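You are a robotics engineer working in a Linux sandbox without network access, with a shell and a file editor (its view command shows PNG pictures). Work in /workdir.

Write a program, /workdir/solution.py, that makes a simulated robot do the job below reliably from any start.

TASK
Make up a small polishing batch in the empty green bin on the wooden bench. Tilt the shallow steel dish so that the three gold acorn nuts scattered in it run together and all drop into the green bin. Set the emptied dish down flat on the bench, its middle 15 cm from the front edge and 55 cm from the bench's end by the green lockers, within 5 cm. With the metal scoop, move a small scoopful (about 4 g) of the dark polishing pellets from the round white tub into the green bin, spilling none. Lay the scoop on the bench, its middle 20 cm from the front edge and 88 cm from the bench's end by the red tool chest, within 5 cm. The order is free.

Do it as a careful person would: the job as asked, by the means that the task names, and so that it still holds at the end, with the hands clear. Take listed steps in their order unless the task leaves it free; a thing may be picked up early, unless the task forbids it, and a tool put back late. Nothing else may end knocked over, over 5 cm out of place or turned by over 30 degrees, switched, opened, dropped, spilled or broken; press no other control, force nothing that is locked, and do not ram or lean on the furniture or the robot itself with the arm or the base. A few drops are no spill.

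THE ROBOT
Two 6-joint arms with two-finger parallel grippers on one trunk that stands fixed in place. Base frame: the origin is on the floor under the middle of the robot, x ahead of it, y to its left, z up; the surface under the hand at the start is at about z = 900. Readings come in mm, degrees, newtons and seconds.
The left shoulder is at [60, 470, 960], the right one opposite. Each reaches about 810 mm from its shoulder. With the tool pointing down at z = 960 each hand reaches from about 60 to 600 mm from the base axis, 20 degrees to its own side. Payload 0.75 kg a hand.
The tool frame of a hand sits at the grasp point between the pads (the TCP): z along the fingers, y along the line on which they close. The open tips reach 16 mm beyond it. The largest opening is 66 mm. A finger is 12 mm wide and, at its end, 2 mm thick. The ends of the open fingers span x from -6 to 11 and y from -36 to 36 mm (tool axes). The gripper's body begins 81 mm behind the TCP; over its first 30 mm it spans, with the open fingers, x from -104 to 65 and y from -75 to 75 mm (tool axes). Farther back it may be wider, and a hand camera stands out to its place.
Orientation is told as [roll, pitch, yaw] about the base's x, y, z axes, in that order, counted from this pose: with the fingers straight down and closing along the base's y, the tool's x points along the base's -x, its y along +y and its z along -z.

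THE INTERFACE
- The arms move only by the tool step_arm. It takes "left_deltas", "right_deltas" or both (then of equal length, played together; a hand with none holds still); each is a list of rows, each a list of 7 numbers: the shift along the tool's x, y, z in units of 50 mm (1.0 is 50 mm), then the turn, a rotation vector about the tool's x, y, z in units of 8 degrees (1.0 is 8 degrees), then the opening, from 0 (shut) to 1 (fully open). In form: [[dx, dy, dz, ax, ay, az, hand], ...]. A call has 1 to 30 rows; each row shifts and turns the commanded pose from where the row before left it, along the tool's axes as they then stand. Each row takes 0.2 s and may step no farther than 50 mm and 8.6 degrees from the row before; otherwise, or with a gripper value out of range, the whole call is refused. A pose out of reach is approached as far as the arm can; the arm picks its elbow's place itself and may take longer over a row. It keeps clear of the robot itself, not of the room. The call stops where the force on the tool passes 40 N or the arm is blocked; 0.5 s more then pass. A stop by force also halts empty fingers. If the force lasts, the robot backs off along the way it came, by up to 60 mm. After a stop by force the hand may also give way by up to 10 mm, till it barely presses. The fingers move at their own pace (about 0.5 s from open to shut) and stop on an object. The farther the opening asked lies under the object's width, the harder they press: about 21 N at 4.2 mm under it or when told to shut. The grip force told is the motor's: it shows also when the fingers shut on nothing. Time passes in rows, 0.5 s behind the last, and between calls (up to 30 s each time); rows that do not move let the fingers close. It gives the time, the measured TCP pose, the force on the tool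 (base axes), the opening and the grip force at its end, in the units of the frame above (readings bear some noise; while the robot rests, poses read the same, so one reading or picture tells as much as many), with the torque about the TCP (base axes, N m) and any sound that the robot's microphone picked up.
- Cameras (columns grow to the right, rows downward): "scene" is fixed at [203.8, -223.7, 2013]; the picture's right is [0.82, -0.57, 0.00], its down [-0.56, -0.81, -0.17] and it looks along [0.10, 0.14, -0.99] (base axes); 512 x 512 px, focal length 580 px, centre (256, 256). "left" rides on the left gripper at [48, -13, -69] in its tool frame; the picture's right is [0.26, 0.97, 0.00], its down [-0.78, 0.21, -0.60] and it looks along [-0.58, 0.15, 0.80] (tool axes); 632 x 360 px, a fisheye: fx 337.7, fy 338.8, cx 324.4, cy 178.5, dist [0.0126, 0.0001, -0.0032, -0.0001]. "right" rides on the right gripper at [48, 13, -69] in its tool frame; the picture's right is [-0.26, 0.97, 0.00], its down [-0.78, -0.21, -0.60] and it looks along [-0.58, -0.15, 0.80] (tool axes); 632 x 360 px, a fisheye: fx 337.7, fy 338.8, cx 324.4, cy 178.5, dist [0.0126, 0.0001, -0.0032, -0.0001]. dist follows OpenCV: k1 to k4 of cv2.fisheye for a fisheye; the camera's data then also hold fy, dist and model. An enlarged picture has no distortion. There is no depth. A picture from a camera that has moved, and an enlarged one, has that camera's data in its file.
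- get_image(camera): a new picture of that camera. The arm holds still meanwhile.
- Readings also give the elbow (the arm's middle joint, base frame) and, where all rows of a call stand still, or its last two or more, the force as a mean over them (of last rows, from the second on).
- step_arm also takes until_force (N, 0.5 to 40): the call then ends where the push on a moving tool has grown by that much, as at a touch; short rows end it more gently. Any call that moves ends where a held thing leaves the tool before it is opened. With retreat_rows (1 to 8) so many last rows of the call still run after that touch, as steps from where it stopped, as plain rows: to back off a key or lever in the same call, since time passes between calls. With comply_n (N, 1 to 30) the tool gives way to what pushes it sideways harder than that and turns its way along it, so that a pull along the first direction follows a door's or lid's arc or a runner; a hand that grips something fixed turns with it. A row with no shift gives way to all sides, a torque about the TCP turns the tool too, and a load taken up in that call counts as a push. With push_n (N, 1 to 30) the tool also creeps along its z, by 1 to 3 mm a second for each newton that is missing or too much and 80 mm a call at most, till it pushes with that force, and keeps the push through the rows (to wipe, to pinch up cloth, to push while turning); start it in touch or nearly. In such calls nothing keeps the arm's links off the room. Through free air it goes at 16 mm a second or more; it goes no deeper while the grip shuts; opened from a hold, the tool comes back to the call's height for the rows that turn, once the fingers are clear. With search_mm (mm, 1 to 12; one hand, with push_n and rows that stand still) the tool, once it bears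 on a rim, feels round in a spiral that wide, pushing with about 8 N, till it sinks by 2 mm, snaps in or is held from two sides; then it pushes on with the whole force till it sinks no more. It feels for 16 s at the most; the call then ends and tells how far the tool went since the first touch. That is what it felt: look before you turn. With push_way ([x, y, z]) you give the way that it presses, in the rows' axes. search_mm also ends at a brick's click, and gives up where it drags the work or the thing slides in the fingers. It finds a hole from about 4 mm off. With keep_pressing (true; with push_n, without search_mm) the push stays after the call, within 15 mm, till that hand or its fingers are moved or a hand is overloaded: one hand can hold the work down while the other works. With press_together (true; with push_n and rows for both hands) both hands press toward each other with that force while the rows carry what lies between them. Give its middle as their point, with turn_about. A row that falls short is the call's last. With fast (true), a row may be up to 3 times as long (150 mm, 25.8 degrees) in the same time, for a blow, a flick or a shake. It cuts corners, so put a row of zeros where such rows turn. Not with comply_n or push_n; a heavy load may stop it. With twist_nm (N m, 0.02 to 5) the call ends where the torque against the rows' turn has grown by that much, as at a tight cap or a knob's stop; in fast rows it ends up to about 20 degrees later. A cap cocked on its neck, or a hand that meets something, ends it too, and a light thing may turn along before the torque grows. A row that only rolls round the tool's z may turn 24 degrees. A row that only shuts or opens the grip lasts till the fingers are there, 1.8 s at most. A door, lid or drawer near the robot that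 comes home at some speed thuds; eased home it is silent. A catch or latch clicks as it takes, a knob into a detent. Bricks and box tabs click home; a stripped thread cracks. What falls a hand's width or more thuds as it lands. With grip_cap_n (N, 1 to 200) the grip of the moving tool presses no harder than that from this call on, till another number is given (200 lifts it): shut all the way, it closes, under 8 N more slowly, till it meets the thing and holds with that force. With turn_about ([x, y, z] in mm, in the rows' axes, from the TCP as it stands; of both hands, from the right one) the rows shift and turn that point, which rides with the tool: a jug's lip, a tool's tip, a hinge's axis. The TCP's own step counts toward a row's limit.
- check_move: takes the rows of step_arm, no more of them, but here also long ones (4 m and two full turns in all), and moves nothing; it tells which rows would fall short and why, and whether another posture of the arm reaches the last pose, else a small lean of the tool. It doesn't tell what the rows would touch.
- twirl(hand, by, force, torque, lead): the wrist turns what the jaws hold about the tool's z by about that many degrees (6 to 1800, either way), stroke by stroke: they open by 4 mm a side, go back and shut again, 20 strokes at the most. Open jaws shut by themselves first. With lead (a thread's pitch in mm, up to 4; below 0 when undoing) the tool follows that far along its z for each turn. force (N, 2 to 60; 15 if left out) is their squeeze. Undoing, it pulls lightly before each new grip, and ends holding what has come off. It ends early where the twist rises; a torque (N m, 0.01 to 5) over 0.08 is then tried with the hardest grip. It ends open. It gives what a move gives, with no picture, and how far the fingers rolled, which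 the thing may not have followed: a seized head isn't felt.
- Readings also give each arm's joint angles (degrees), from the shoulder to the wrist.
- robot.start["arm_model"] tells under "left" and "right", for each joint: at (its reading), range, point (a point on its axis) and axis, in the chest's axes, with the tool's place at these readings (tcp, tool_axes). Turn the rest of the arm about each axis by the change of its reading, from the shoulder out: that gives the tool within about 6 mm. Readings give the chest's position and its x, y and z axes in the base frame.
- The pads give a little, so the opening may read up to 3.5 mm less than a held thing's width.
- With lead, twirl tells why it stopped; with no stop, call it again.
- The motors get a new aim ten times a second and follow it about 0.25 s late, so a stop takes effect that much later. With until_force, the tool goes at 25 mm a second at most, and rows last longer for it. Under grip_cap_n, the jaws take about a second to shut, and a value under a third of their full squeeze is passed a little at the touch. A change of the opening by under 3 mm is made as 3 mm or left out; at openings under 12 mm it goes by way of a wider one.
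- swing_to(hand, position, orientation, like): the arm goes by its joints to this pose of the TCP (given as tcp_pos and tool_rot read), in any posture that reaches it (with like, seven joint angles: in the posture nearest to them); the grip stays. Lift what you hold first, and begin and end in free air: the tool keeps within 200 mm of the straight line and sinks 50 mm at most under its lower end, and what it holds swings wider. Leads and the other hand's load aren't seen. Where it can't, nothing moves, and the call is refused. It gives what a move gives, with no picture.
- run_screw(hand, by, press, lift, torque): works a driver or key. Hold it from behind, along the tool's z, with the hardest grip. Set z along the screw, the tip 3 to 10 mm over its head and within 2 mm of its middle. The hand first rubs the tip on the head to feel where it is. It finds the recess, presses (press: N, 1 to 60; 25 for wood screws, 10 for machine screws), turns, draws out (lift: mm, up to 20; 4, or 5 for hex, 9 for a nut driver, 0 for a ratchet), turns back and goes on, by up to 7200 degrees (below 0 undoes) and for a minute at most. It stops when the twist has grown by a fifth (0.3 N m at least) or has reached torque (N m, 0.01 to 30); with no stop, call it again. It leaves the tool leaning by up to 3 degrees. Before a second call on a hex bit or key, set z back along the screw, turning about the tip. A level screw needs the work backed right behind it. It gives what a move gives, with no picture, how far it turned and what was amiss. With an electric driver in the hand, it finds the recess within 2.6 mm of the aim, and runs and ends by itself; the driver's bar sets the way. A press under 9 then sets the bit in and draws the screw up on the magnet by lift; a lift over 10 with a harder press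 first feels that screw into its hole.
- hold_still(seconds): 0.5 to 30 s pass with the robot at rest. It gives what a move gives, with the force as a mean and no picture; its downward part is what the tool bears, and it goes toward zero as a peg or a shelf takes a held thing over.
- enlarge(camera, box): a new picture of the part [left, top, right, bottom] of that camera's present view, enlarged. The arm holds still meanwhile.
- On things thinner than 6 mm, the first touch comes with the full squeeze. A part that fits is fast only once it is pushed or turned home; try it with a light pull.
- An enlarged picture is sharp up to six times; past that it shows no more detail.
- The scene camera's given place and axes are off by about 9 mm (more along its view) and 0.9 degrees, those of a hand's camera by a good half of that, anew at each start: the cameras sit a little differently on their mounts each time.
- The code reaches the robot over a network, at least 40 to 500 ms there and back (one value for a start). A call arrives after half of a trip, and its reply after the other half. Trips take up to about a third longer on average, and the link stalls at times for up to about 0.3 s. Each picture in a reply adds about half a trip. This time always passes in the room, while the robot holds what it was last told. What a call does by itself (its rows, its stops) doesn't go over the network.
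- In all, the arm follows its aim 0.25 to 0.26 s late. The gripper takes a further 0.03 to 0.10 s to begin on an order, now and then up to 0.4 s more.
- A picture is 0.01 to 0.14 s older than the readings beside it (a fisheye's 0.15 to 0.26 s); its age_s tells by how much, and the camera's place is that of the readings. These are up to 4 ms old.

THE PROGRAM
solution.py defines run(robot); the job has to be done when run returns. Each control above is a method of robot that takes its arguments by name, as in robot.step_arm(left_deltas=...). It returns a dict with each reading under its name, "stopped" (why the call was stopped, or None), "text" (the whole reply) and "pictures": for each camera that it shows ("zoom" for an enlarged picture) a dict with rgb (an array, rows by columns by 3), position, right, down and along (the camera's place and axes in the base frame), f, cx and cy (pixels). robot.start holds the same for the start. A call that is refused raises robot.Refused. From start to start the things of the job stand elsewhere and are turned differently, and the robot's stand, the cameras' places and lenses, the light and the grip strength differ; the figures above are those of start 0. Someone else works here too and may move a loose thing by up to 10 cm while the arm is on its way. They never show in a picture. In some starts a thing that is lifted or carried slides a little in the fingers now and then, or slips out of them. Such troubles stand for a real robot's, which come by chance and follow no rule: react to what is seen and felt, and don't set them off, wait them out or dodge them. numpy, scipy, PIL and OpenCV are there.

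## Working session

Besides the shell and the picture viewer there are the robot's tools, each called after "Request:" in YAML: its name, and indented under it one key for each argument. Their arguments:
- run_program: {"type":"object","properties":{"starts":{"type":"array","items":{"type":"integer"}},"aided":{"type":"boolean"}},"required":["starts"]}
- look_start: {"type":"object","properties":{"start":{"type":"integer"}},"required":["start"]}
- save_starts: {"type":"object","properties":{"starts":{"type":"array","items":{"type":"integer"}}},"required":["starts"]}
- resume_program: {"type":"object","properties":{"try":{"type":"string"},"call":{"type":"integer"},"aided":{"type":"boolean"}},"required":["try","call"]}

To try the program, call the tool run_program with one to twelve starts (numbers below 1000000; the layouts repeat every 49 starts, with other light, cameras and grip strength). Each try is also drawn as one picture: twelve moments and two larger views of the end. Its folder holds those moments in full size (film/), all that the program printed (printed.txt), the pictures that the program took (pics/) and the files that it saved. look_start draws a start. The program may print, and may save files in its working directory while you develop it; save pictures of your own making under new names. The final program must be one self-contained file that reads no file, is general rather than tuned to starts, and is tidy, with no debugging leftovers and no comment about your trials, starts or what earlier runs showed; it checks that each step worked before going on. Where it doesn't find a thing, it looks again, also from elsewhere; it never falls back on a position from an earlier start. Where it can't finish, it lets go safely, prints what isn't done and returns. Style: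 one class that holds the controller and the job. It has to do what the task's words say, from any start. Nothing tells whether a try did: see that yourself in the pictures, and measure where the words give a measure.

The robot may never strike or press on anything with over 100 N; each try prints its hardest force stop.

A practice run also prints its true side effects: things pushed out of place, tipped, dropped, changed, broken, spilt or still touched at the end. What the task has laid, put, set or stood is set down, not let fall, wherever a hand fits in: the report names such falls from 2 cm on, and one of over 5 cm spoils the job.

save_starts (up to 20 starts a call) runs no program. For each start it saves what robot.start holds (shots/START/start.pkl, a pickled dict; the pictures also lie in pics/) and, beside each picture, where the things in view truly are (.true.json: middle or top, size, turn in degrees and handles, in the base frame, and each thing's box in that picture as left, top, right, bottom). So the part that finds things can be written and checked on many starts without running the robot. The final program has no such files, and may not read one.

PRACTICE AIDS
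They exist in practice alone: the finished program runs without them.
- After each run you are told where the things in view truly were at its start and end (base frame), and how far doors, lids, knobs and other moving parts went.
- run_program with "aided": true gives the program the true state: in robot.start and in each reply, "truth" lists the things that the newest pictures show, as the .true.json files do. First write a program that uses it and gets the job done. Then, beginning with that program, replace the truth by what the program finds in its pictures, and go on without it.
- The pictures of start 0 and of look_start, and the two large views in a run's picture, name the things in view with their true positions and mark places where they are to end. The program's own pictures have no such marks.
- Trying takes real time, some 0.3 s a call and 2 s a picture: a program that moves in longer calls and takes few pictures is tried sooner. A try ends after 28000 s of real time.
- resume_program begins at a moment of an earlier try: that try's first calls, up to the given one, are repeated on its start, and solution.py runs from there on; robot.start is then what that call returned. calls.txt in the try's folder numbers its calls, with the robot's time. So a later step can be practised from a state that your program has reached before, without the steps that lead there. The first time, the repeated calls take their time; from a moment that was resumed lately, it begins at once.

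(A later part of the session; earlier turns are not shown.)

View /workdir/dev/sheet0.png

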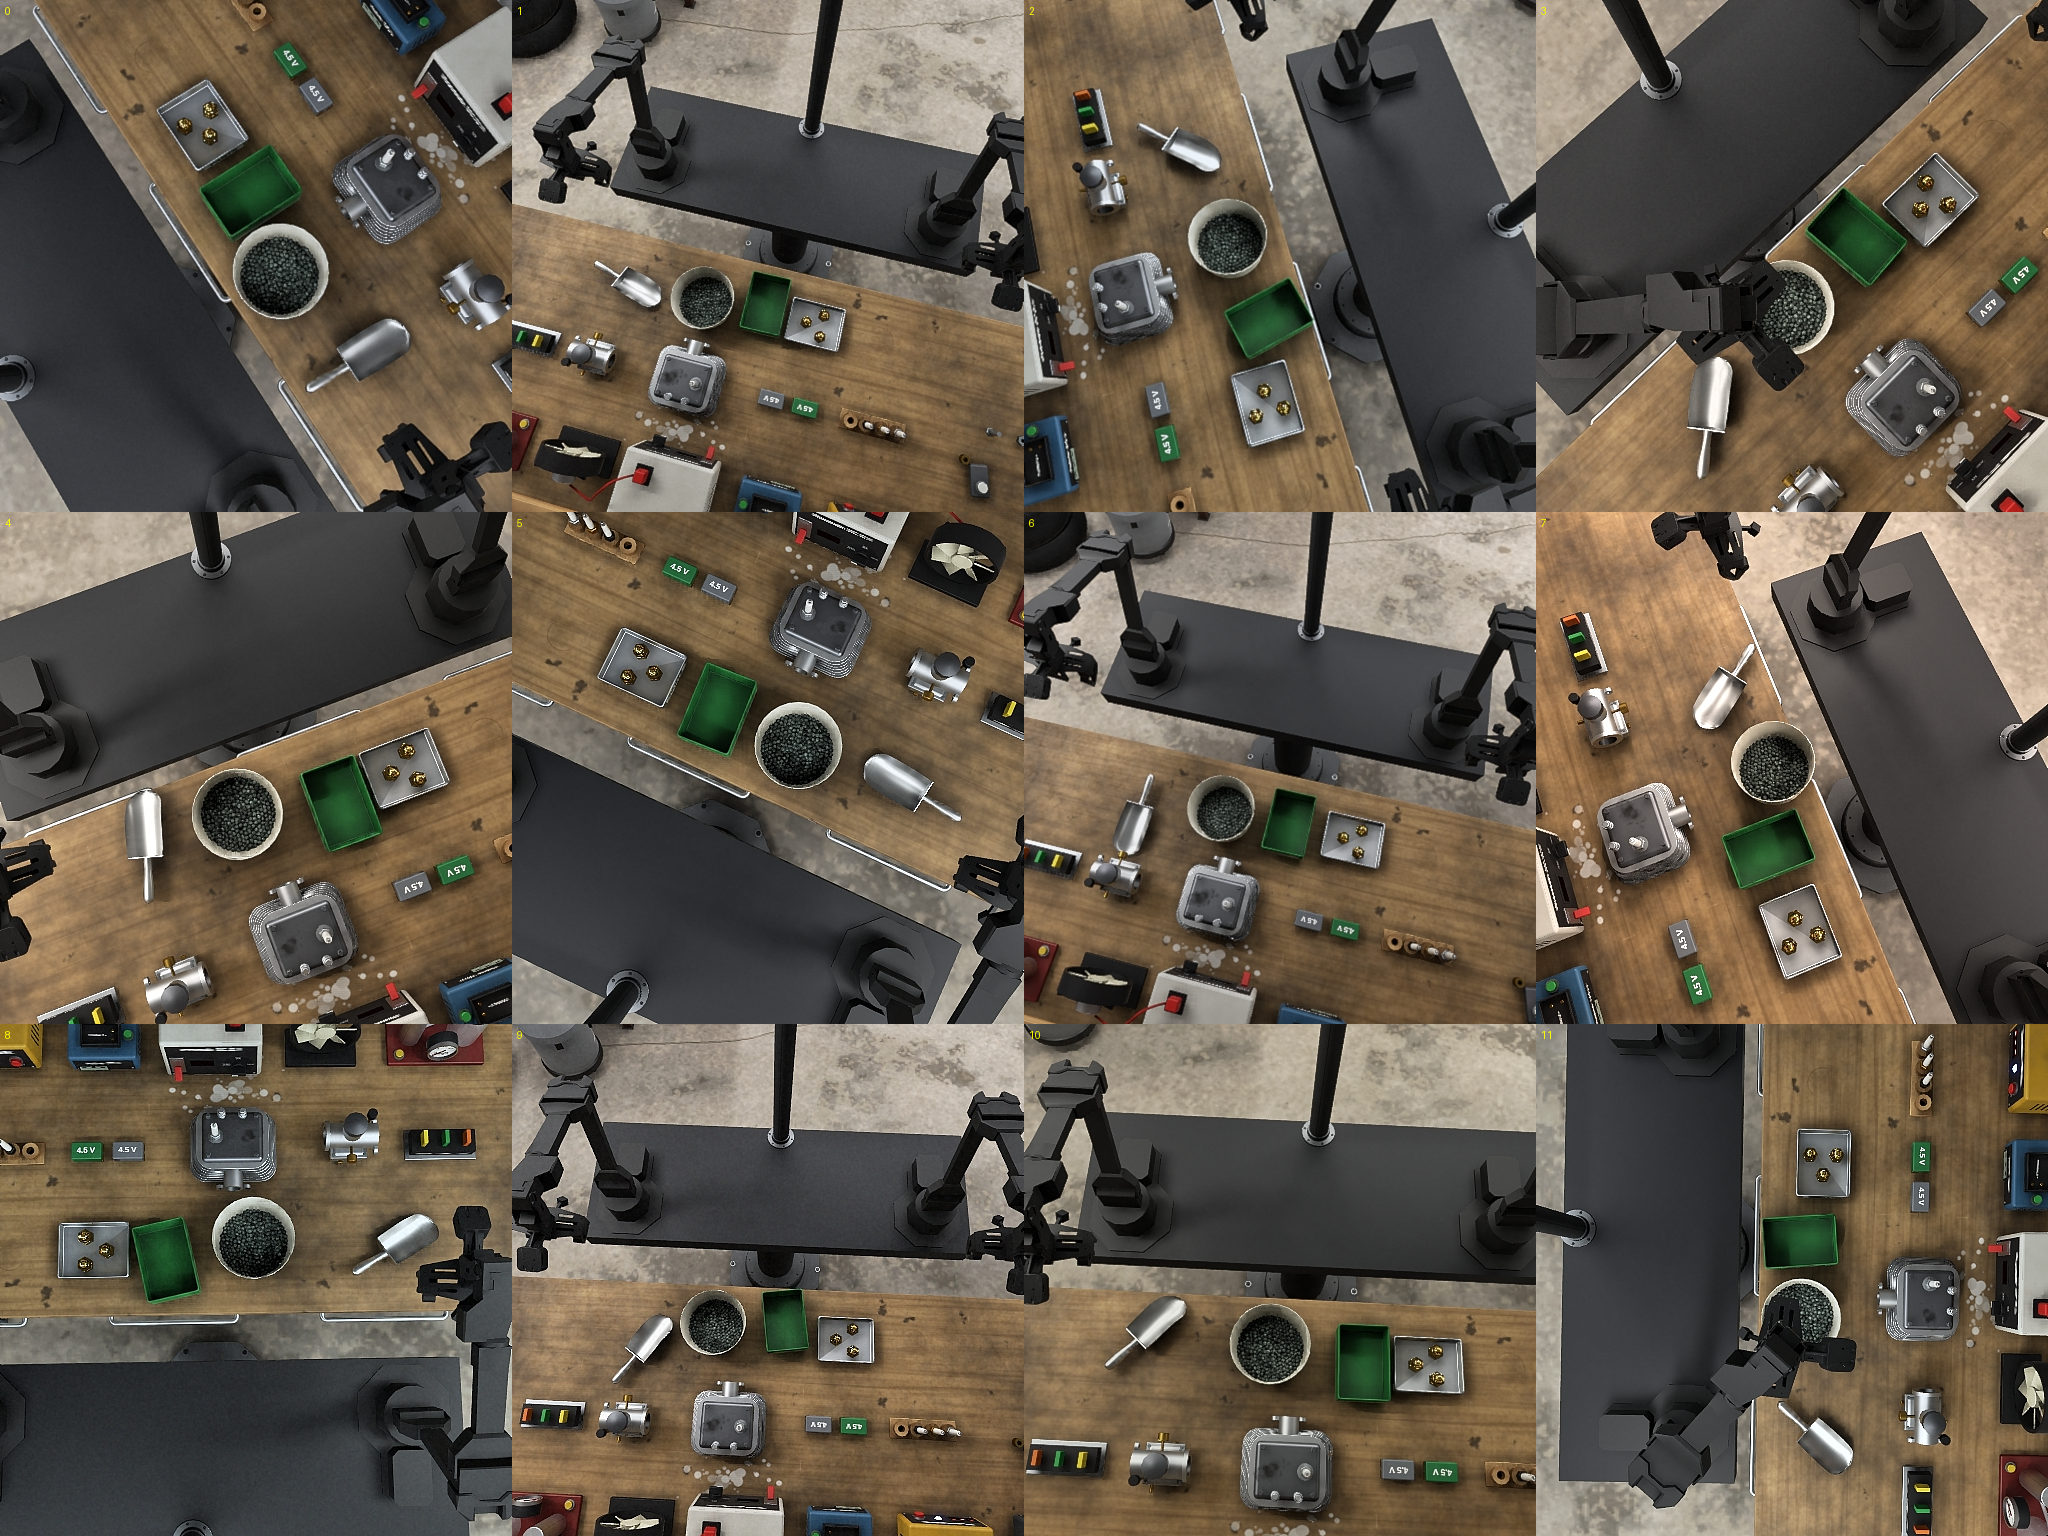

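View /workdir/dev/sheet2.png

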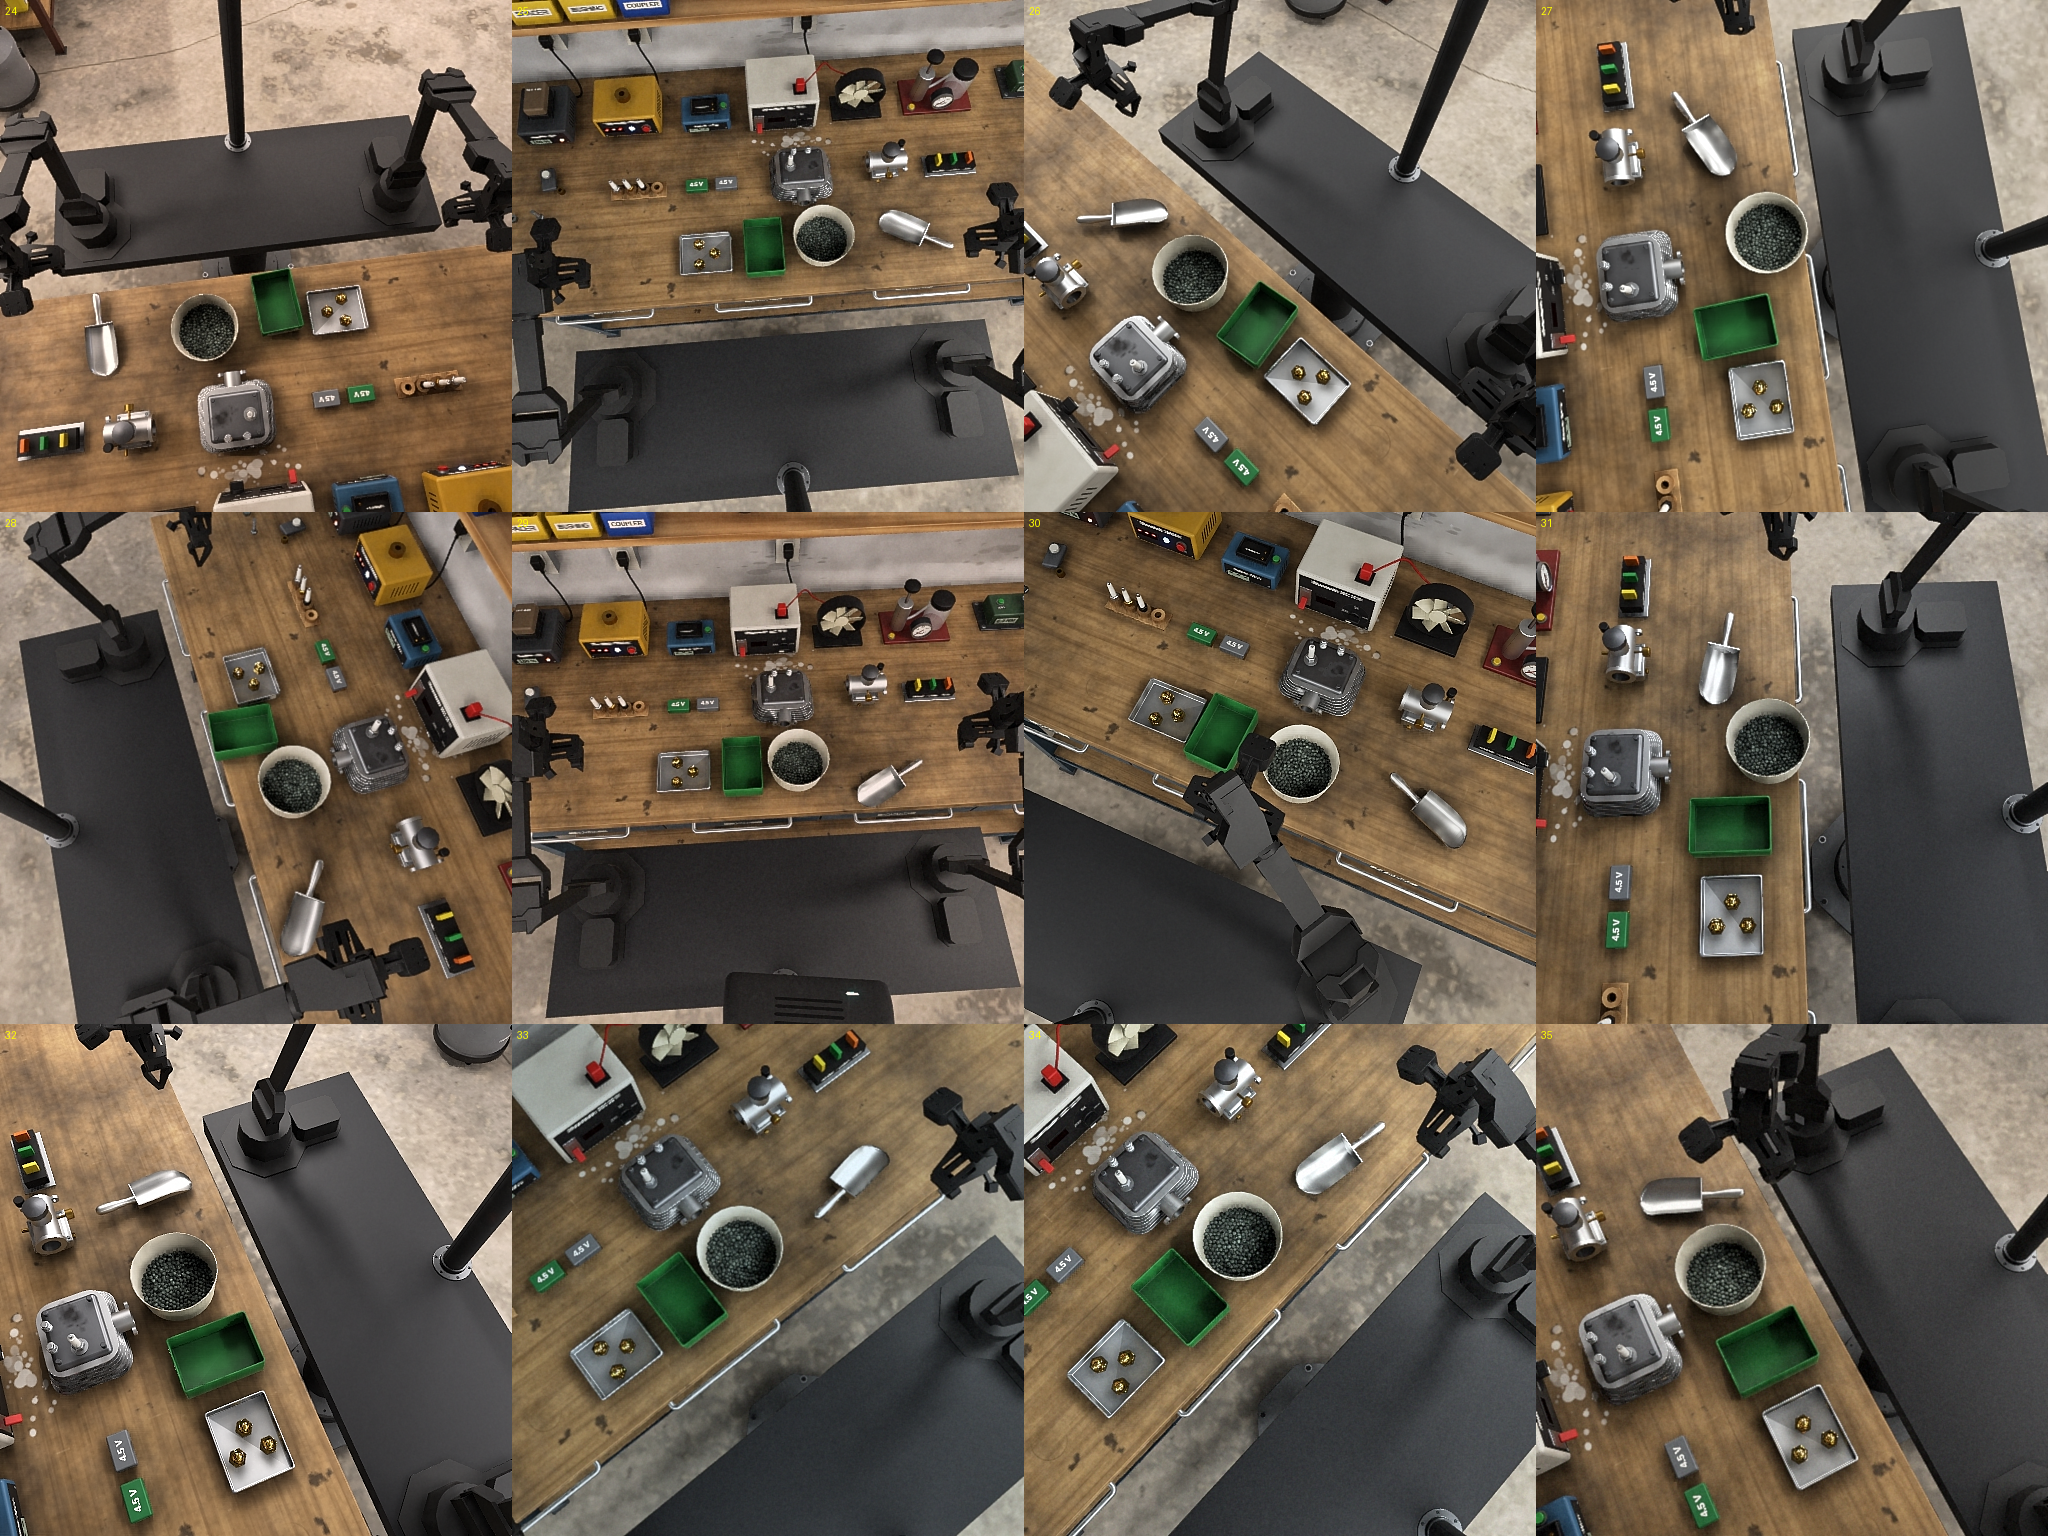

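```bash
cd /workdir; cat > dev/tab2.py <<'E'
import json,pickle,numpy as np
from PIL import Image, ImageDraw
for s in range(60):
    st=pickle.load(open(f'shots/{s}/start.pkl','rb'))
    p=st['pictures']['left']
    if abs(st['right_tcp_pos'][1]+470)>3 or abs(st['left_tcp_pos'][1]-470)>3 or s<3:
        print(s,st['left_tcp_pos'],st['left_tool_rot'],st['right_tcp_pos'],st['right_tool_rot'],st['right_joint angles'],p['f'],p['cx'],p['cy'],p['rgb'].shape, st['left_width'])
names={}
for s in range(60):
    for x in json.load(open(f'shots/{s}/pics/000_scene.true.json'))['things']:
        names.setdefault(x['name'],(s,x))
for n,x in names.items(): print(x)
im=Image.new('RGB',(632*3,360*4))
for i,s in enumerate([1,2,3,4,5,6]):
    st=pickle.load(open(f'shots/{s}/start.pkl','rb'))
    im.paste(Image.fromarray(st['pictures']['left']['rgb']),(632*(i%3),720*(i//3)))
    im.paste(Image.fromarray(st['pictures']['right']['rgb']),(632*(i%3),720*(i//3)+360))
im.save('dev/hands.png')
E
python3 dev/tab2.py | cut -c1-260
```

```text
0 [300.4, 470.1, 1157.9] [-0.1, 0.5, -0.1] [300.6, -470.8, 1158.4] [-0.1, 0.3, 0.1] [-0.1, -19.2, 0.0, 90.7, -0.1, 108.9, -0.2] 337.7 324.4 178.5 (360, 632, 3) 66.0
1 [300.3, 470.3, 1158.3] [-0.1, 0.4, -0.1] [300.9, -470.5, 1158.2] [-0.1, 0.3, 0.2] [0.0, -19.2, 0.0, 90.8, -0.1, 108.8, -0.2] 337.7 324.4 178.5 (360, 632, 3) 66.1
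2 [300.3, 469.7, 1158.1] [0.0, 0.4, 0.1] [300.7, -470.1, 1157.8] [0.1, 0.5, -0.2] [0.0, -19.2, 0.0, 90.8, 0.1, 108.9, 0.2] 337.7 324.4 178.5 (360, 632, 3) 66.0
3 [300.6, 470.4, 1158.3] [0.0, 0.4, 0.0] [291.6, -202.8, 1217.7] [-0.3, 0.3, 0.0] [49.1, 9.7, 0.0, 45.4, 0.1, 125.3, 49.0] 337.7 324.4 178.5 (360, 632, 3) 66.0
11 [300.2, 470.1, 1158.0] [0.1, 0.4, 0.2] [280.7, -216.7, 1217.4] [-0.3, 0.4, 0.1] [48.9, 5.2, 0.0, 51.7, 0.1, 123.6, 48.8] 337.7 324.4 178.5 (360, 632, 3) 65.9
13 [300.7, 470.0, 1157.5] [0.1, 0.5, 0.1] [288.0, -206.5, 1217.3] [-0.4, 0.3, 0.1] [49.1, 8.4, 0.0, 47.4, 0.0, 124.9, 49.0] 337.7 324.4 178.5 (360, 632, 3) 66.0
14 [299.8, 470.3, 1158.4] [-0.1, 0.3, -0.1] [277.6, -220.3, 1217.8] [0.0, 0.2, 0.1] [48.9, 3.8, 0.0, 53.4, 0.2, 122.9, 48.8] 337.7 324.4 178.5 (360, 632, 3) 66.0
16 [300.2, 469.7, 1157.8] [0.1, 0.4, 0.1] [278.7, -218.5, 1217.6] [-0.4, 0.4, 0.1] [48.9, 4.6, 0.0, 52.5, 0.1, 123.5, 48.9] 337.7 324.4 178.5 (360, 632, 3) 66.1
17 [300.1, 470.4, 1158.0] [-0.1, 0.4, -0.1] [290.6, -202.8, 1218.0] [-0.3, 0.3, 0.1] [49.2, 9.5, 0.0, 45.6, 0.1, 125.4, 49.1] 337.7 324.4 178.5 (360, 632, 3) 65.9
19 [300.3, 469.6, 1157.8] [0.0, 0.5, 0.1] [285.1, -211.3, 1217.3] [-0.4, 0.4, 0.0] [49.0, 6.9, 0.0, 49.4, 0.0, 124.3, 49.0] 337.7 324.4 178.5 (360, 632, 3) 66.0
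22 [300.4, 470.0, 1157.9] [0.0, 0.5, 0.1] [293.8, -198.2, 1216.8] [-0.3, 0.2, 0.1] [49.3, 10.7, 0.0, 44.1, 0.0, 125.5, 49.2] 337.7 324.4 178.5 (360, 632, 3) 66.0
30 [300.3, 470.1, 1157.7] [0.1, 0.5, 0.1] [241.7, -160.6, 1216.0] [-0.4, 0.2, 0.0] [59.6, 10.8, 0.0, 44.1, 0.0, 125.5, 59.5] 337.7 324.4 178.5 (360, 632, 3) 66.1
35 [299.9, 470.2, 1157.8] [0.0, 0.4, 0.0] [268.7, -231.0, 1217.1] [-0.5, 0.3, 0.1] [48.9, 0.9, 0.0, 57.4, 0.0, 122.3, 48.7] 337.7 324.4 178.5 (360, 632, 3) 66.0
37 [300.4, 469.7, 1158.1] [0.1, 0.4, 0.1] [287.5, -207.6, 1217.5] [-0.4, 0.3, 0.0] [49.1, 8.0, 0.0, 47.8, 0.0, 124.7, 49.0] 337.7 324.4 178.5 (360, 632, 3) 65.9
38 [300.1, 469.8, 1157.8] [0.1, 0.4, 0.1] [270.6, -229.5, 1217.3] [-0.5, 0.3, 0.0] [48.9, 1.4, 0.0, 56.7, -0.1, 122.5, 48.7] 337.7 324.4 178.5 (360, 632, 3) 66.0
45 [300.2, 470.0, 1157.7] [0.0, 0.4, 0.0] [297.0, -294.9, 1218.3] [-0.3, 0.3, 0.1] [36.5, -3.9, 0.0, 62.8, -0.1, 121.5, 36.4] 337.7 324.4 178.5 (360, 632, 3) 65.9
46 [300.4, 469.8, 1158.2] [0.1, 0.3, 0.0] [293.2, -199.1, 1216.5] [-0.3, 0.3, 0.0] [49.3, 10.6, 0.0, 44.4, 0.0, 125.5, 49.2] 337.7 324.4 178.5 (360, 632, 3) 66.1
47 [300.2, 470.2, 1158.0] [0.0, 0.4, 0.1] [288.9, -205.1, 1217.5] [-0.4, 0.4, 0.1] [49.2, 8.8, 0.0, 46.7, 0.1, 125.1, 49.1] 337.7 324.4 178.5 (360, 632, 3) 66.0
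50 [300.4, 470.3, 1158.0] [0.0, 0.4, -0.1] [281.8, -214.7, 1217.6] [-0.4, 0.2, -0.1] [49.1, 5.6, 0.0, 51.1, 0.0, 123.7, 49.1] 337.7 324.4 178.5 (360, 632, 3) 66.1
57 [300.3, 470.0, 1157.8] [0.1, 0.4, 0.1] [296.6, -194.9, 1216.4] [0.6, -0.4, 0.1] [49.3, 10.9, 0.0, 43.9, 0.1, 124.5, 49.2] 337.7 324.4 178.5 (360, 632, 3) 66.0
(0, {'name': 'parts dish', 'centre': [370.0, 200.0, 912.0], 'size': [120.0, 150.0, 25.0], 'yaw': 0.0, 'tilt': 0, 'foot_top_z': [900.0, 925.0], 'box': [157, 79, 249, 174]})
(0, {'name': 'finished bin', 'centre': [370.0, 30.0, 930.0], 'size': [110.0, 160.0, 60.0], 'yaw': 90.0, 'tilt': 0, 'foot_top_z': [900.0, 960.0], 'box': [199, 144, 302, 242]})
(0, {'name': 'tarnished acorn nut', 'centre': [340.0, 220.0, 919.0], 'size': [34.0, 29.0, 31.0], 'yaw': 0.0, 'tilt': 0, 'foot_top_z': [904.0, 935.0], 'box': [177, 117, 193, 136]})
(0, {'name': 'main bench top', 'top': [630.0, -200.0, 900.0], 'size': [2040.0, 740.0], 'yaw': -90.0})
(0, {'name': 'flour scoop', 'centre': [361.0, -332.0, 921.0], 'size': [219.0, 75.0, 41.0], 'yaw': 177.0, 'tilt': 0, 'foot_top_z': [900.0, 941.0], 'handles': [[296.0, -330.0, 925.0]], 'box': [305, 319, 411, 394]})
(0, {'name': 'tub of tumbling media', 'centre': [330.0, -127.0, 940.0], 'size': [170.0, 166.0, 80.0], 'yaw': 92.0, 'tilt': 0, 'foot_top_z': [900.0, 980.0], 'box': [233, 224, 329, 319]})
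(0, {'name': 'idle screw', 'centre': [549.0, -350.0, 970.0], 'handles': [[547.0, -350.0, 970.0]], 'moves': 'turns', 'axis': [1.0, 0.0, 0.0], 'pivot': [560.0, -350.0, 970.0], 'now': 0.0, 'shut_open': [0.0, 180.0], 'box': [446, 299, 466, 315]})
(0, {'name': 'carburettor top', 'centre': [600.0, -350.0, 1025.0], 'size': [48.0, 48.0, 20.0], 'yaw': -90.0, 'tilt': 0, 'foot_top_z': [1015.0, 1035.0], 'box': [473, 274, 505, 303]})
(0, {'name': 'new spark plug', 'centre': [590.0, 460.0, 944.0], 'size': [23.0, 20.0, 72.0], 'yaw': 0.0, 'tilt': 0, 'foot_top_z': [908.0, 980.0]})
(0, {'name': 'used spark plug', 'centre': [590.0, 420.0, 944.0], 'size': [23.0, 20.0, 72.0], 'yaw': 0.0, 'tilt': 0, 'foot_top_z': [908.0, 980.0]})
(0, {'name': 'horn fuse', 'centre': [600.0, -514.0, 937.0], 'size': [9.0, 29.0, 36.0], 'yaw': -90.0, 'tilt': 0, 'foot_top_z': [919.0, 955.0]})
(0, {'name': 'choke knob', 'centre': [628.0, -388.0, 998.0], 'handles': [[628.0, -388.0, 1008.0]], 'moves': 'slides', 'axis': [0.0, 0.0, 1.0], 'now': -0.0, 'shut_open': [0.0, 15.0], 'box': [501, 293, 512, 305]})
(0, {'name': 'sooty spark plug', 'centre': [590.0, 380.0, 944.0], 'size': [23.0, 20.0, 72.0], 'yaw': 0.0, 'tilt': 0, 'foot_top_z': [908.0, 980.0]})
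(0, {'name': 'lamp fuse', 'centre': [600.0, -560.0, 937.0], 'size': [9.0, 29.0, 36.0], 'yaw': -90.0, 'tilt': 0, 'foot_top_z': [919.0, 955.0]})
(1, {'name': 'relay drawer', 'centre': [490.0, 483.0, 767.0], 'handles': [[317.0, 483.0, 805.0]], 'moves': 'slides', 'axis': [-1.0, 0.0, 0.0], 'now': 0.0, 'shut_open': [0.0, 304.0]})
(1, {'name': 'bearing drawer', 'centre': [490.0, -494.0, 767.0], 'handles': [[317.0, -494.0, 805.0]], 'moves': 'slides', 'axis': [-1.0, 0.0, 0.0], 'now': 0.0, 'shut_open': [0.0, 304.0]})
(1, {'name': 'hex bolt', 'centre': [630.0, 650.0, 924.0], 'size': [22.0, 19.0, 48.0], 'yaw': 17.0, 'tilt': 0, 'foot_top_z': [900.0, 948.0], 'box': [473, 428, 490, 437]})
(3, {'name': 'spark plug rack', 'centre': [590.0, 400.0, 912.0], 'size': [170.0, 50.0, 24.0], 'yaw': -90.0, 'tilt': 0, 'foot_top_z': [900.0, 924.0], 'box': [506, 226, 512, 239]})
(3, {'name': 'fitted spark plug', 'centre': [600.0, -65.0, 1001.0], 'size': [23.0, 20.0, 54.0], 'yaw': -90.0, 'tilt': 0, 'foot_top_z': [974.0, 1028.0], 'box': [383, 381, 400, 394]})
(5, {'name': 'fan fuse', 'centre': [650.0, -556.0, 937.0], 'size': [9.0, 29.0, 36.0], 'yaw': -90.0, 'tilt': 0, 'foot_top_z': [919.0, 955.0]})
(35, {'name': 'brass spacer', 'centre': [610.0, 590.0, 907.0], 'size': [22.0, 22.0, 14.0], 'yaw': 0.0, 'tilt': 0, 'foot_top_z': [900.0, 914.0]})
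```

View /workdir/dev/hands.png

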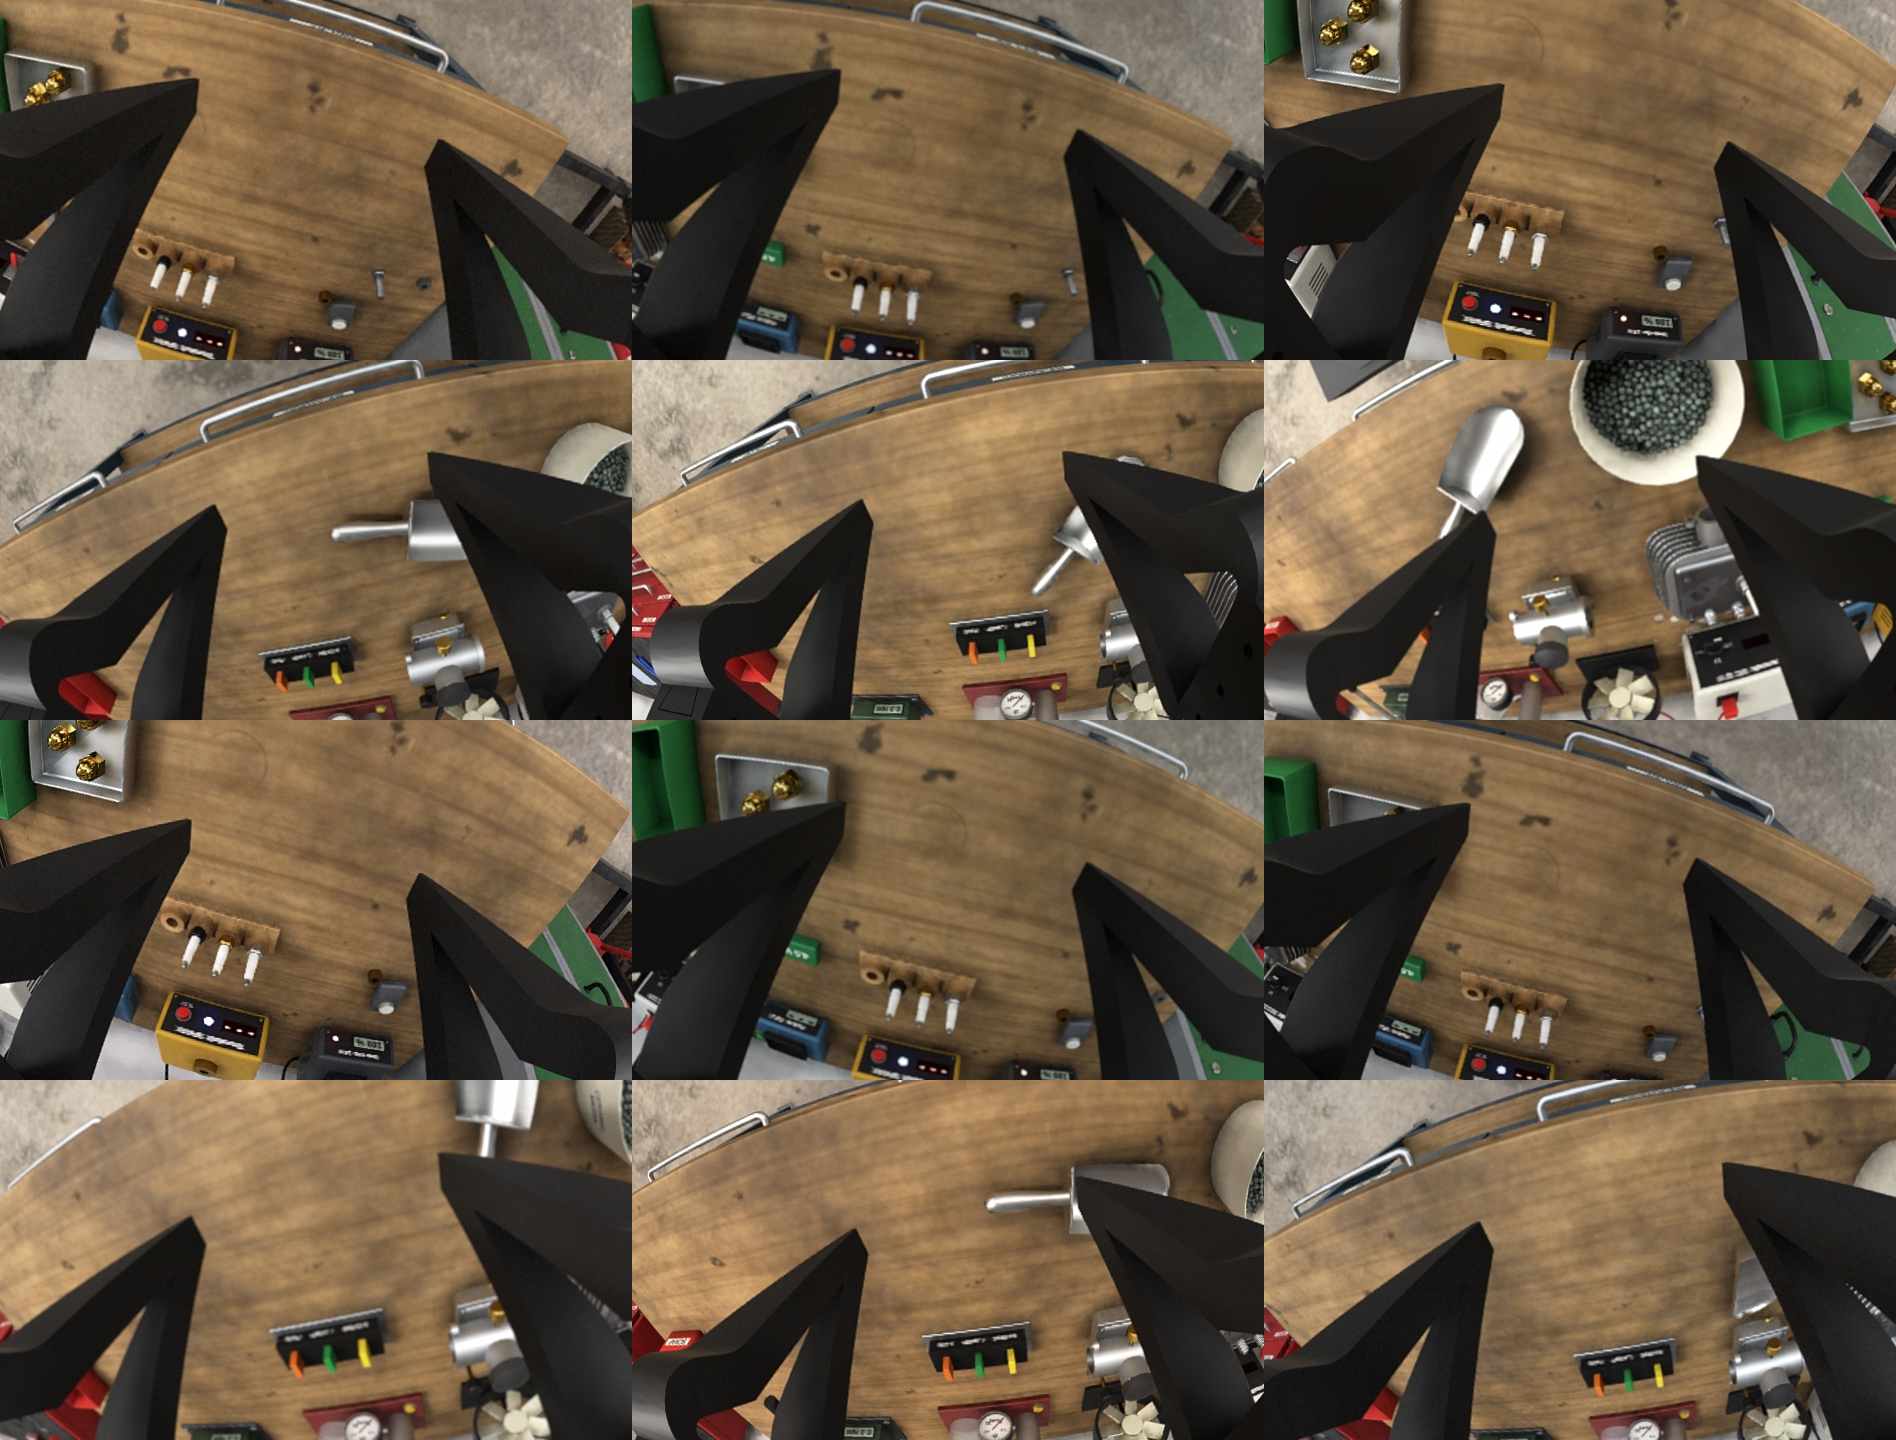

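```bash
cd /workdir; cat > dev/base.py <<'E'
import numpy as np, cv2, pickle
from scipy.spatial.transform import Rotation as Rot
np.set_printoptions(precision=1, suppress=True, linewidth=200)
R0=np.diag([-1.,1.,-1.])
def rpy(r,p,y): return Rot.from_euler('xyz',[r,p,y],degrees=True).as_matrix()@R0
def to_rpy(R): return Rot.from_matrix(R@R0).as_euler('xyz',degrees=True)
def rot(axis,deg):
    a=np.array(axis,float); return Rot.from_rotvec(a/np.linalg.norm(a)*np.radians(deg)).as_matrix()
def rotvec(R): return np.degrees(Rot.from_matrix(R).as_rotvec())
class Base:
    def __init__(s,robot):
        s.r=robot; s.last=robot.start; s.log=[]; s.n=0
        s.cmd={h:s.pose(h) for h in('left','right')}
        s.open={h:min(1,s.last[h+'_width']/66) if s.last[h+'_grip_force']<3 else 0. for h in('left','right')}
    def pose(s,h): return np.array(s.last[h+'_tcp_pos'],float), rpy(*s.last[h+'_tool_rot'])
    def truth(s,name,rep=None):
        rep=rep or s.last
        t=rep.get('truth') or []
        if isinstance(t,dict): t=t['things']
        return [x for x in t if x['name']==name]
    def rows(s,h,way,step=30,turn=6):
        p,R=s.cmd[h]; out=[]
        for q,Q in way:
            q=np.array(q,float); rv=rotvec(R.T@Q)
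            n=int(max(1,np.ceil(np.linalg.norm(q-p)/step),np.ceil(np.linalg.norm(rv)/turn)))
            d=(q-p)/n; dR=Rot.from_rotvec(np.radians(rv/n)).as_matrix()
            for i in range(n):
                out.append([*(R.T@d/50),*(rv/n/8),s.open[h]]); R=R@dR; p=p+d
        return [[float(v) for v in r] for r in out],(p,R)
    def go(s,h,way,step=30,turn=6,say=True,**kw):
        rows,end=s.rows(h,way,step,turn)
        for i in range(0,len(rows),30):
            s.last=s.r.step_arm(**{h+'_deltas':rows[i:i+30]},**kw)
            if s.last['stopped']: break
        s.cmd[h]=end
        if say: s.say(h)
        if s.last['stopped']: s.cmd[h]=s.pose(h)
        return s.last
    def say(s,h,tag=''):
        p,R=s.pose(h); q,Q=s.cmd[h]; L=s.last
        print(tag,h,'t',L['clock'],'at',p,np.array(L[h+'_tool_rot']),'err',p-q,rotvec(R@Q.T),'F',np.array(L[h+'_contact_force']),'T',L[h+'_torque'],'w',L[h+'_width'],L[h+'_grip_force'],'q',L[h+'_joint angles'],L['stopped'] or '',list(L.get('pictures',{})))
    def grip(s,h,o,**kw):
        s.open[h]=o
        s.last=s.r.step_arm(**{h+'_deltas':[[0,0,0,0,0,0,o]]*3},**kw); s.say(h,'grip'); return s.last
    def pic(s,cam,tag=''):
        rep=s.r.get_image(camera=cam); p=rep['pictures'][cam]; s.keep(tag,cam,p,rep); return p
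    def zoom(s,cam,box,tag=''):
        rep=s.r.enlarge(camera=cam,box=[int(v) for v in box]); p=rep['pictures']['zoom']; s.keep(tag,'zoom_'+cam,p,rep); return p
    def keep(s,tag,cam,p,rep):
        s.log.append(dict(tag=tag,cam=cam,pic=p,rep={k:v for k,v in rep.items() if k!='pictures'},last={k:v for k,v in s.last.items() if k!='pictures'}))
    def save(s): pickle.dump(s.log,open('log.pkl','wb'))
    def zoom_at(s,P,half,tag=''):
        c=s.r.start['pictures'].get('scene') if 'scene' in s.r.start.get('pictures',{}) else None
        if c is None:
            if not hasattr(s,'_sc'): s._sc=s.pic('scene')
            c=s._sc
        d=np.array(P,float)-c['position']; z=d@c['along']; u=c['cx']+c['f']*(d@c['right'])/z; v=c['cy']+c['f']*(d@c['down'])/z; k=half*c['f']/z
        u=np.clip(u,k,511-k); v=np.clip(v,k,511-k)
        return s.zoom('scene',[u-k,v-k,u+k,v+k],tag)
E
cat > dev/e1.py <<'E'
def run(robot):
    s=Base(robot)
    print([k for k in robot.start])
    print(type(robot.start['truth']))
    for n in ['parts dish','finished bin','tub of tumbling media','flour scoop']:
        t=s.truth(n,robot.start)[0]
        p=s.zoom_at(t['centre'],125,n)
        print({k:(v if k!='rgb' else v.shape) for k,v in p.items()})
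    print(s.log[-1]['rep'].keys()); print(s.log[-1]['rep']['text'])
    h='right'
    for i in range(3): s.go(h,[s.cmd[h]])
    print(s.last['text'])
    s.go(h,[([300,-330,1050],rpy(0,0,0))]); s.go(h,[s.cmd[h]])
    s.pic(h,'a'); 
    s.go(h,[([360,-420,1000],rpy(0,0,0))]); s.go(h,[([360,-420,1000],rot([0,0,1],90)@rpy(0,-20,0))])
    s.pic(h,'b'); s.zoom(h,[100,0,530,240],'b')
    print({k:(v if k!='rgb' else v.shape) for k,v in s.log[-1]['pic'].items()})
    s.go(h,[([330,-420,960],rot([0,0,1],90)@rpy(0,-45,0))])
    s.pic(h,'b2')
    s.go(h,[([330,-300,1080],rot([0,0,1],60)@rpy(0,0,0))])
    s.go(h,[([330,-150,1050],rot([0,0,1],60)@rpy(0,0,0))])
    s.pic(h,'c'); s.zoom(h,[200,40,450,200],'c')
    s.grip(h,0); s.pic(h,'d')
    s.grip(h,0.25); s.pic(h,'e')
    s.go(h,[([300,-470,1158],rpy(0,0,0))])
    h='left'
    s.go(h,[([370,275,1000],rpy(0,0,-60))]); s.pic(h,'f')
    s.go(h,[([370,330,970],rot([0,0,1],-90)@rpy(0,-40,0))]); s.pic(h,'g')
    s.go(h,[([300,470,1158],rpy(0,0,0))])
    s.save()
E
cat dev/base.py dev/e1.py > solution.py
```

```text
(no output)
```

Request:
run_program:
  starts: [0]
  aided: true

```text
start 0: the program ran to its end; ended at 39 s after 30 calls; force stops 0; side effects: none; picture: runs/005_start0/film.png
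truly, at the start (base frame, mm): parts dish middle [370.0, 200.0, 912.0], turned 0.0 degrees; finished bin middle [370.0, 30.0, 930.0], turned 90.0 degrees; tarnished acorn nut middle [340.0, 220.0, 919.0], turned 0.0 degrees; tarnished acorn nut middle [370.0, 175.0, 919.0], turned 0.0 degrees; tarnished acorn nut middle [400.0, 220.0, 919.0], turned 0.0 degrees; main bench top top [630.0, -200.0, 900.0], turned -90.0 degrees; flour scoop middle [361.0, -332.0, 921.0], turned 177.0 degrees; tub of tumbling media middle [330.0, -127.0, 940.0], turned 92.0 degrees; idle screw middle [549.0, -350.0, 970.0], turned to 0.0 degrees (shut 0.0, open 180.0); carburettor top middle [600.0, -350.0, 1025.0], turned -90.0 degrees; new spark plug middle [590.0, 460.0, 944.0], turned 0.0 degrees; used spark plug middle [590.0, 420.0, 944.0], turned 0.0 degrees; horn fuse middle [600.0, -514.0, 937.0], turned -90.0 degrees; choke knob middle [628.0, -388.0, 998.0], slid to -0.0 (shut 0.0, open 15.0); sooty spark plug middle [590.0, 380.0, 944.0], turned 0.0 degrees; lamp fuse middle [600.0, -560.0, 937.0], turned -90.0 degrees
truly, at the end (base frame, mm): parts dish middle [370.0, 200.0, 912.0], turned 0.0 degrees; finished bin middle [370.0, 30.0, 930.0], turned 90.0 degrees; tarnished acorn nut middle [340.0, 220.0, 919.0], turned 0.0 degrees; tarnished acorn nut middle [370.0, 175.0, 919.0], turned 0.0 degrees; tarnished acorn nut middle [400.0, 220.0, 919.0], turned 0.0 degrees; main bench top top [630.0, -200.0, 900.0], turned -90.0 degrees; flour scoop middle [361.0, -332.0, 921.0], turned 177.0 degrees; tub of tumbling media middle [330.0, -127.0, 940.0], turned 92.0 degrees; idle screw middle [549.0, -350.0, 970.0], turned to 0.0 degrees (shut 0.0, open 180.0); carburettor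 top middle [600.0, -350.0, 1025.0], turned -90.0 degrees; horn fuse middle [600.0, -514.0, 937.0], turned -90.0 degrees; choke knob middle [628.0, -388.0, 998.0], slid to -0.0 (shut 0.0, open 15.0); sooty spark plug middle [590.0, 380.0, 944.0], turned 0.0 degrees; lamp fuse middle [600.0, -560.0, 937.0], turned -90.0 degrees; carburettor middle [606.0, -350.0, 957.0], turned -90.0 degrees; spark plug rack middle [590.0, 400.0, 912.0], turned -90.0 degrees
truly, parts that move: idle screw turns from 0 (shut) to 180 (open) degrees: 0 at the start, 0 to 0 on the way, 0 at the end; choke knob slides from 0 (shut) to 15 (open) mm: -0 at the start, -0 to -0 on the way, -0 at the end; bearing drawer slides from 0 (shut) to 304 (open) mm: 0 at the start, 0 to 0 on the way, 0 at the end; fuse drawer slides from 0 (shut) to 304 (open) mm: 0 at the start, 0 to 0 on the way, 0 at the end; relay drawer slides from 0 (shut) to 304 (open) mm: 0 at the start, 0 to 0 on the way, 0 at the end
 F [ 0.3 -0.8  5.2] T [-0.1, 0.44, 0.02] w 66.0 0.1 q [30.5, -15.2, 0.0, 107.4, -0.3, 87.5, 30.5]  []
 right t 8.9 at [ 359.9 -418.8 1004.5] [-0.2 -0.5  0.1] err [-0.1  1.2  4.5] [-0.2 -0.5  0.1] F [0.8 1.1 5.4] T [-0.08, 0.41, 0.0] w 66.0 0.0 q [9.9, -9.5, 0.0, 111.3, -0.3, 77.8, 9.8]  []
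 right t 12.8 at [ 358.1 -419.9 1000.1] [ -0.2 -19.7  90. ] err [-1.9  0.1  0.1] [-0.3 -0.2 -0.1] F [-10.3   2.2  -6. ] T [-0.2, -0.4, -0.13] w 66.0 0.0 q [-3.3, -9.7, 0.0, 114.7, 20.2, 76.8, -98.2]  []
{'position': array([ 345.4, -488.6, 1048.8]), 'right': array([-1. ,  0.2,  0.1]), 'down': array([0.2, 0.5, 0.8]), 'along': array([ 0.2,  0.8, -0.6]), 'f': 382.1, 'cx': 334.8, 'cy': 407.5, 'age_s': 0.195, 'rgb': (632, 632, 3)}
 right t 15.3 at [ 332.7 -421.   963.5] [ -1.3 -44.1  91.1] err [ 2.7 -1.   3.5] [-0.9 -0.9  0.2] F [1.2 1.4 3.5] T [-0.39, -0.17, -0.16] w 66.0 0.1 q [-18.4, -5.6, 0.0, 127.3, 42.6, 78.6, -125.5]  []
 right t 18.2 at [ 329.3 -300.6 1078.5] [-0.2 -0.2 59.7] err [-0.7 -0.6 -1.5] [ 0.1 -0.3 -0.3] F [-8.6 -8.1 -8.5] T [0.31, -0.26, 0.02] w 66.0 0.1 q [32.3, -8.0, 0.0, 95.5, -0.1, 92.2, -27.5]  []
 right t 20.2 at [ 331.2 -151.5 1046.8] [-0.4  0.3 59.8] err [ 1.2 -1.5 -3.2] [-0.5 -0.2 -0.2] F [ -9.9 -12.1  -8.3] T [0.35, -0.17, 0.04] w 66.0 0.1 q [49.8, 11.6, 0.0, 77.5, -0.4, 91.1, -10.0]  []
grip right t 22.6 at [ 331.4 -150.6 1046.1] [-0.4  0.5 59.8] err [ 1.4 -0.6 -3.9] [-0.6 -0.1 -0.2] F [-3.1 -4.1  0.2] T [-0.35, 0.23, 0.02] w 0.0 16.2 q [49.9, 12.0, 0.0, 77.0, -0.5, 91.4, -10.0]  []
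grip right t 24.9 at [ 331.3 -150.6 1046.2] [-0.4  0.5 59.8] err [ 1.3 -0.6 -3.8] [-0.6 -0.1 -0.2] F [-2.8 -3.8 -3.2] T [0.27, -0.31, -0.01] w 16.1 0.0 q [49.9, 12.0, 0.0, 77.0, -0.4, 91.4, -10.0]  []
 right t 28.4 at [ 302.6 -467.4 1151.6] [-0.1  1.   0.1] err [ 2.6  2.6 -6.4] [-0.1  1.   0.1] F [ 2.3  1.3 -7.8] T [0.0, -0.42, -0.04] w 16.1 0.1 q [0.7, -18.9, 0.0, 91.8, -0.1, 108.1, 0.5]  []
 left t 31.1 at [369.2 277.4 998.5] [ -0.1   0.8 -59.3] err [-0.8  2.4 -1.5] [0.6 0.5 0.7] F [-10.2   7.2  -4.2] T [0.18, 0.25, 0.02] w 66.0 0.1 q [32.0, 2.5, 0.0, 98.8, -0.3, 79.5, -27.3]  []
 left t 34.0 at [373.3 329.9 972.5] [  1.4 -39.5 -90.9] err [ 3.3 -0.1  2.5] [ 0.5 -1.1 -0. ] F [ 1.5 -1.6  5.1] T [0.22, -0.23, 0.17] w 66.0 0.1 q [2.4, -3.1, 0.0, 120.1, 43.4, 67.2, -107.1]  []
 left t 38.5 at [ 297.9  468.3 1156.8] [ 0.  -0.3 -0.6] err [-2.1 -1.7 -1.2] [-0.  -0.3 -0.6] F [ -9.7   0.  -10.5] T [-0.12, -0.31, -0.05] w 66.0 0.0 q [0.4, -20.3, 0.0, 91.9, 0.0, 108.1, -0.2]  []
```

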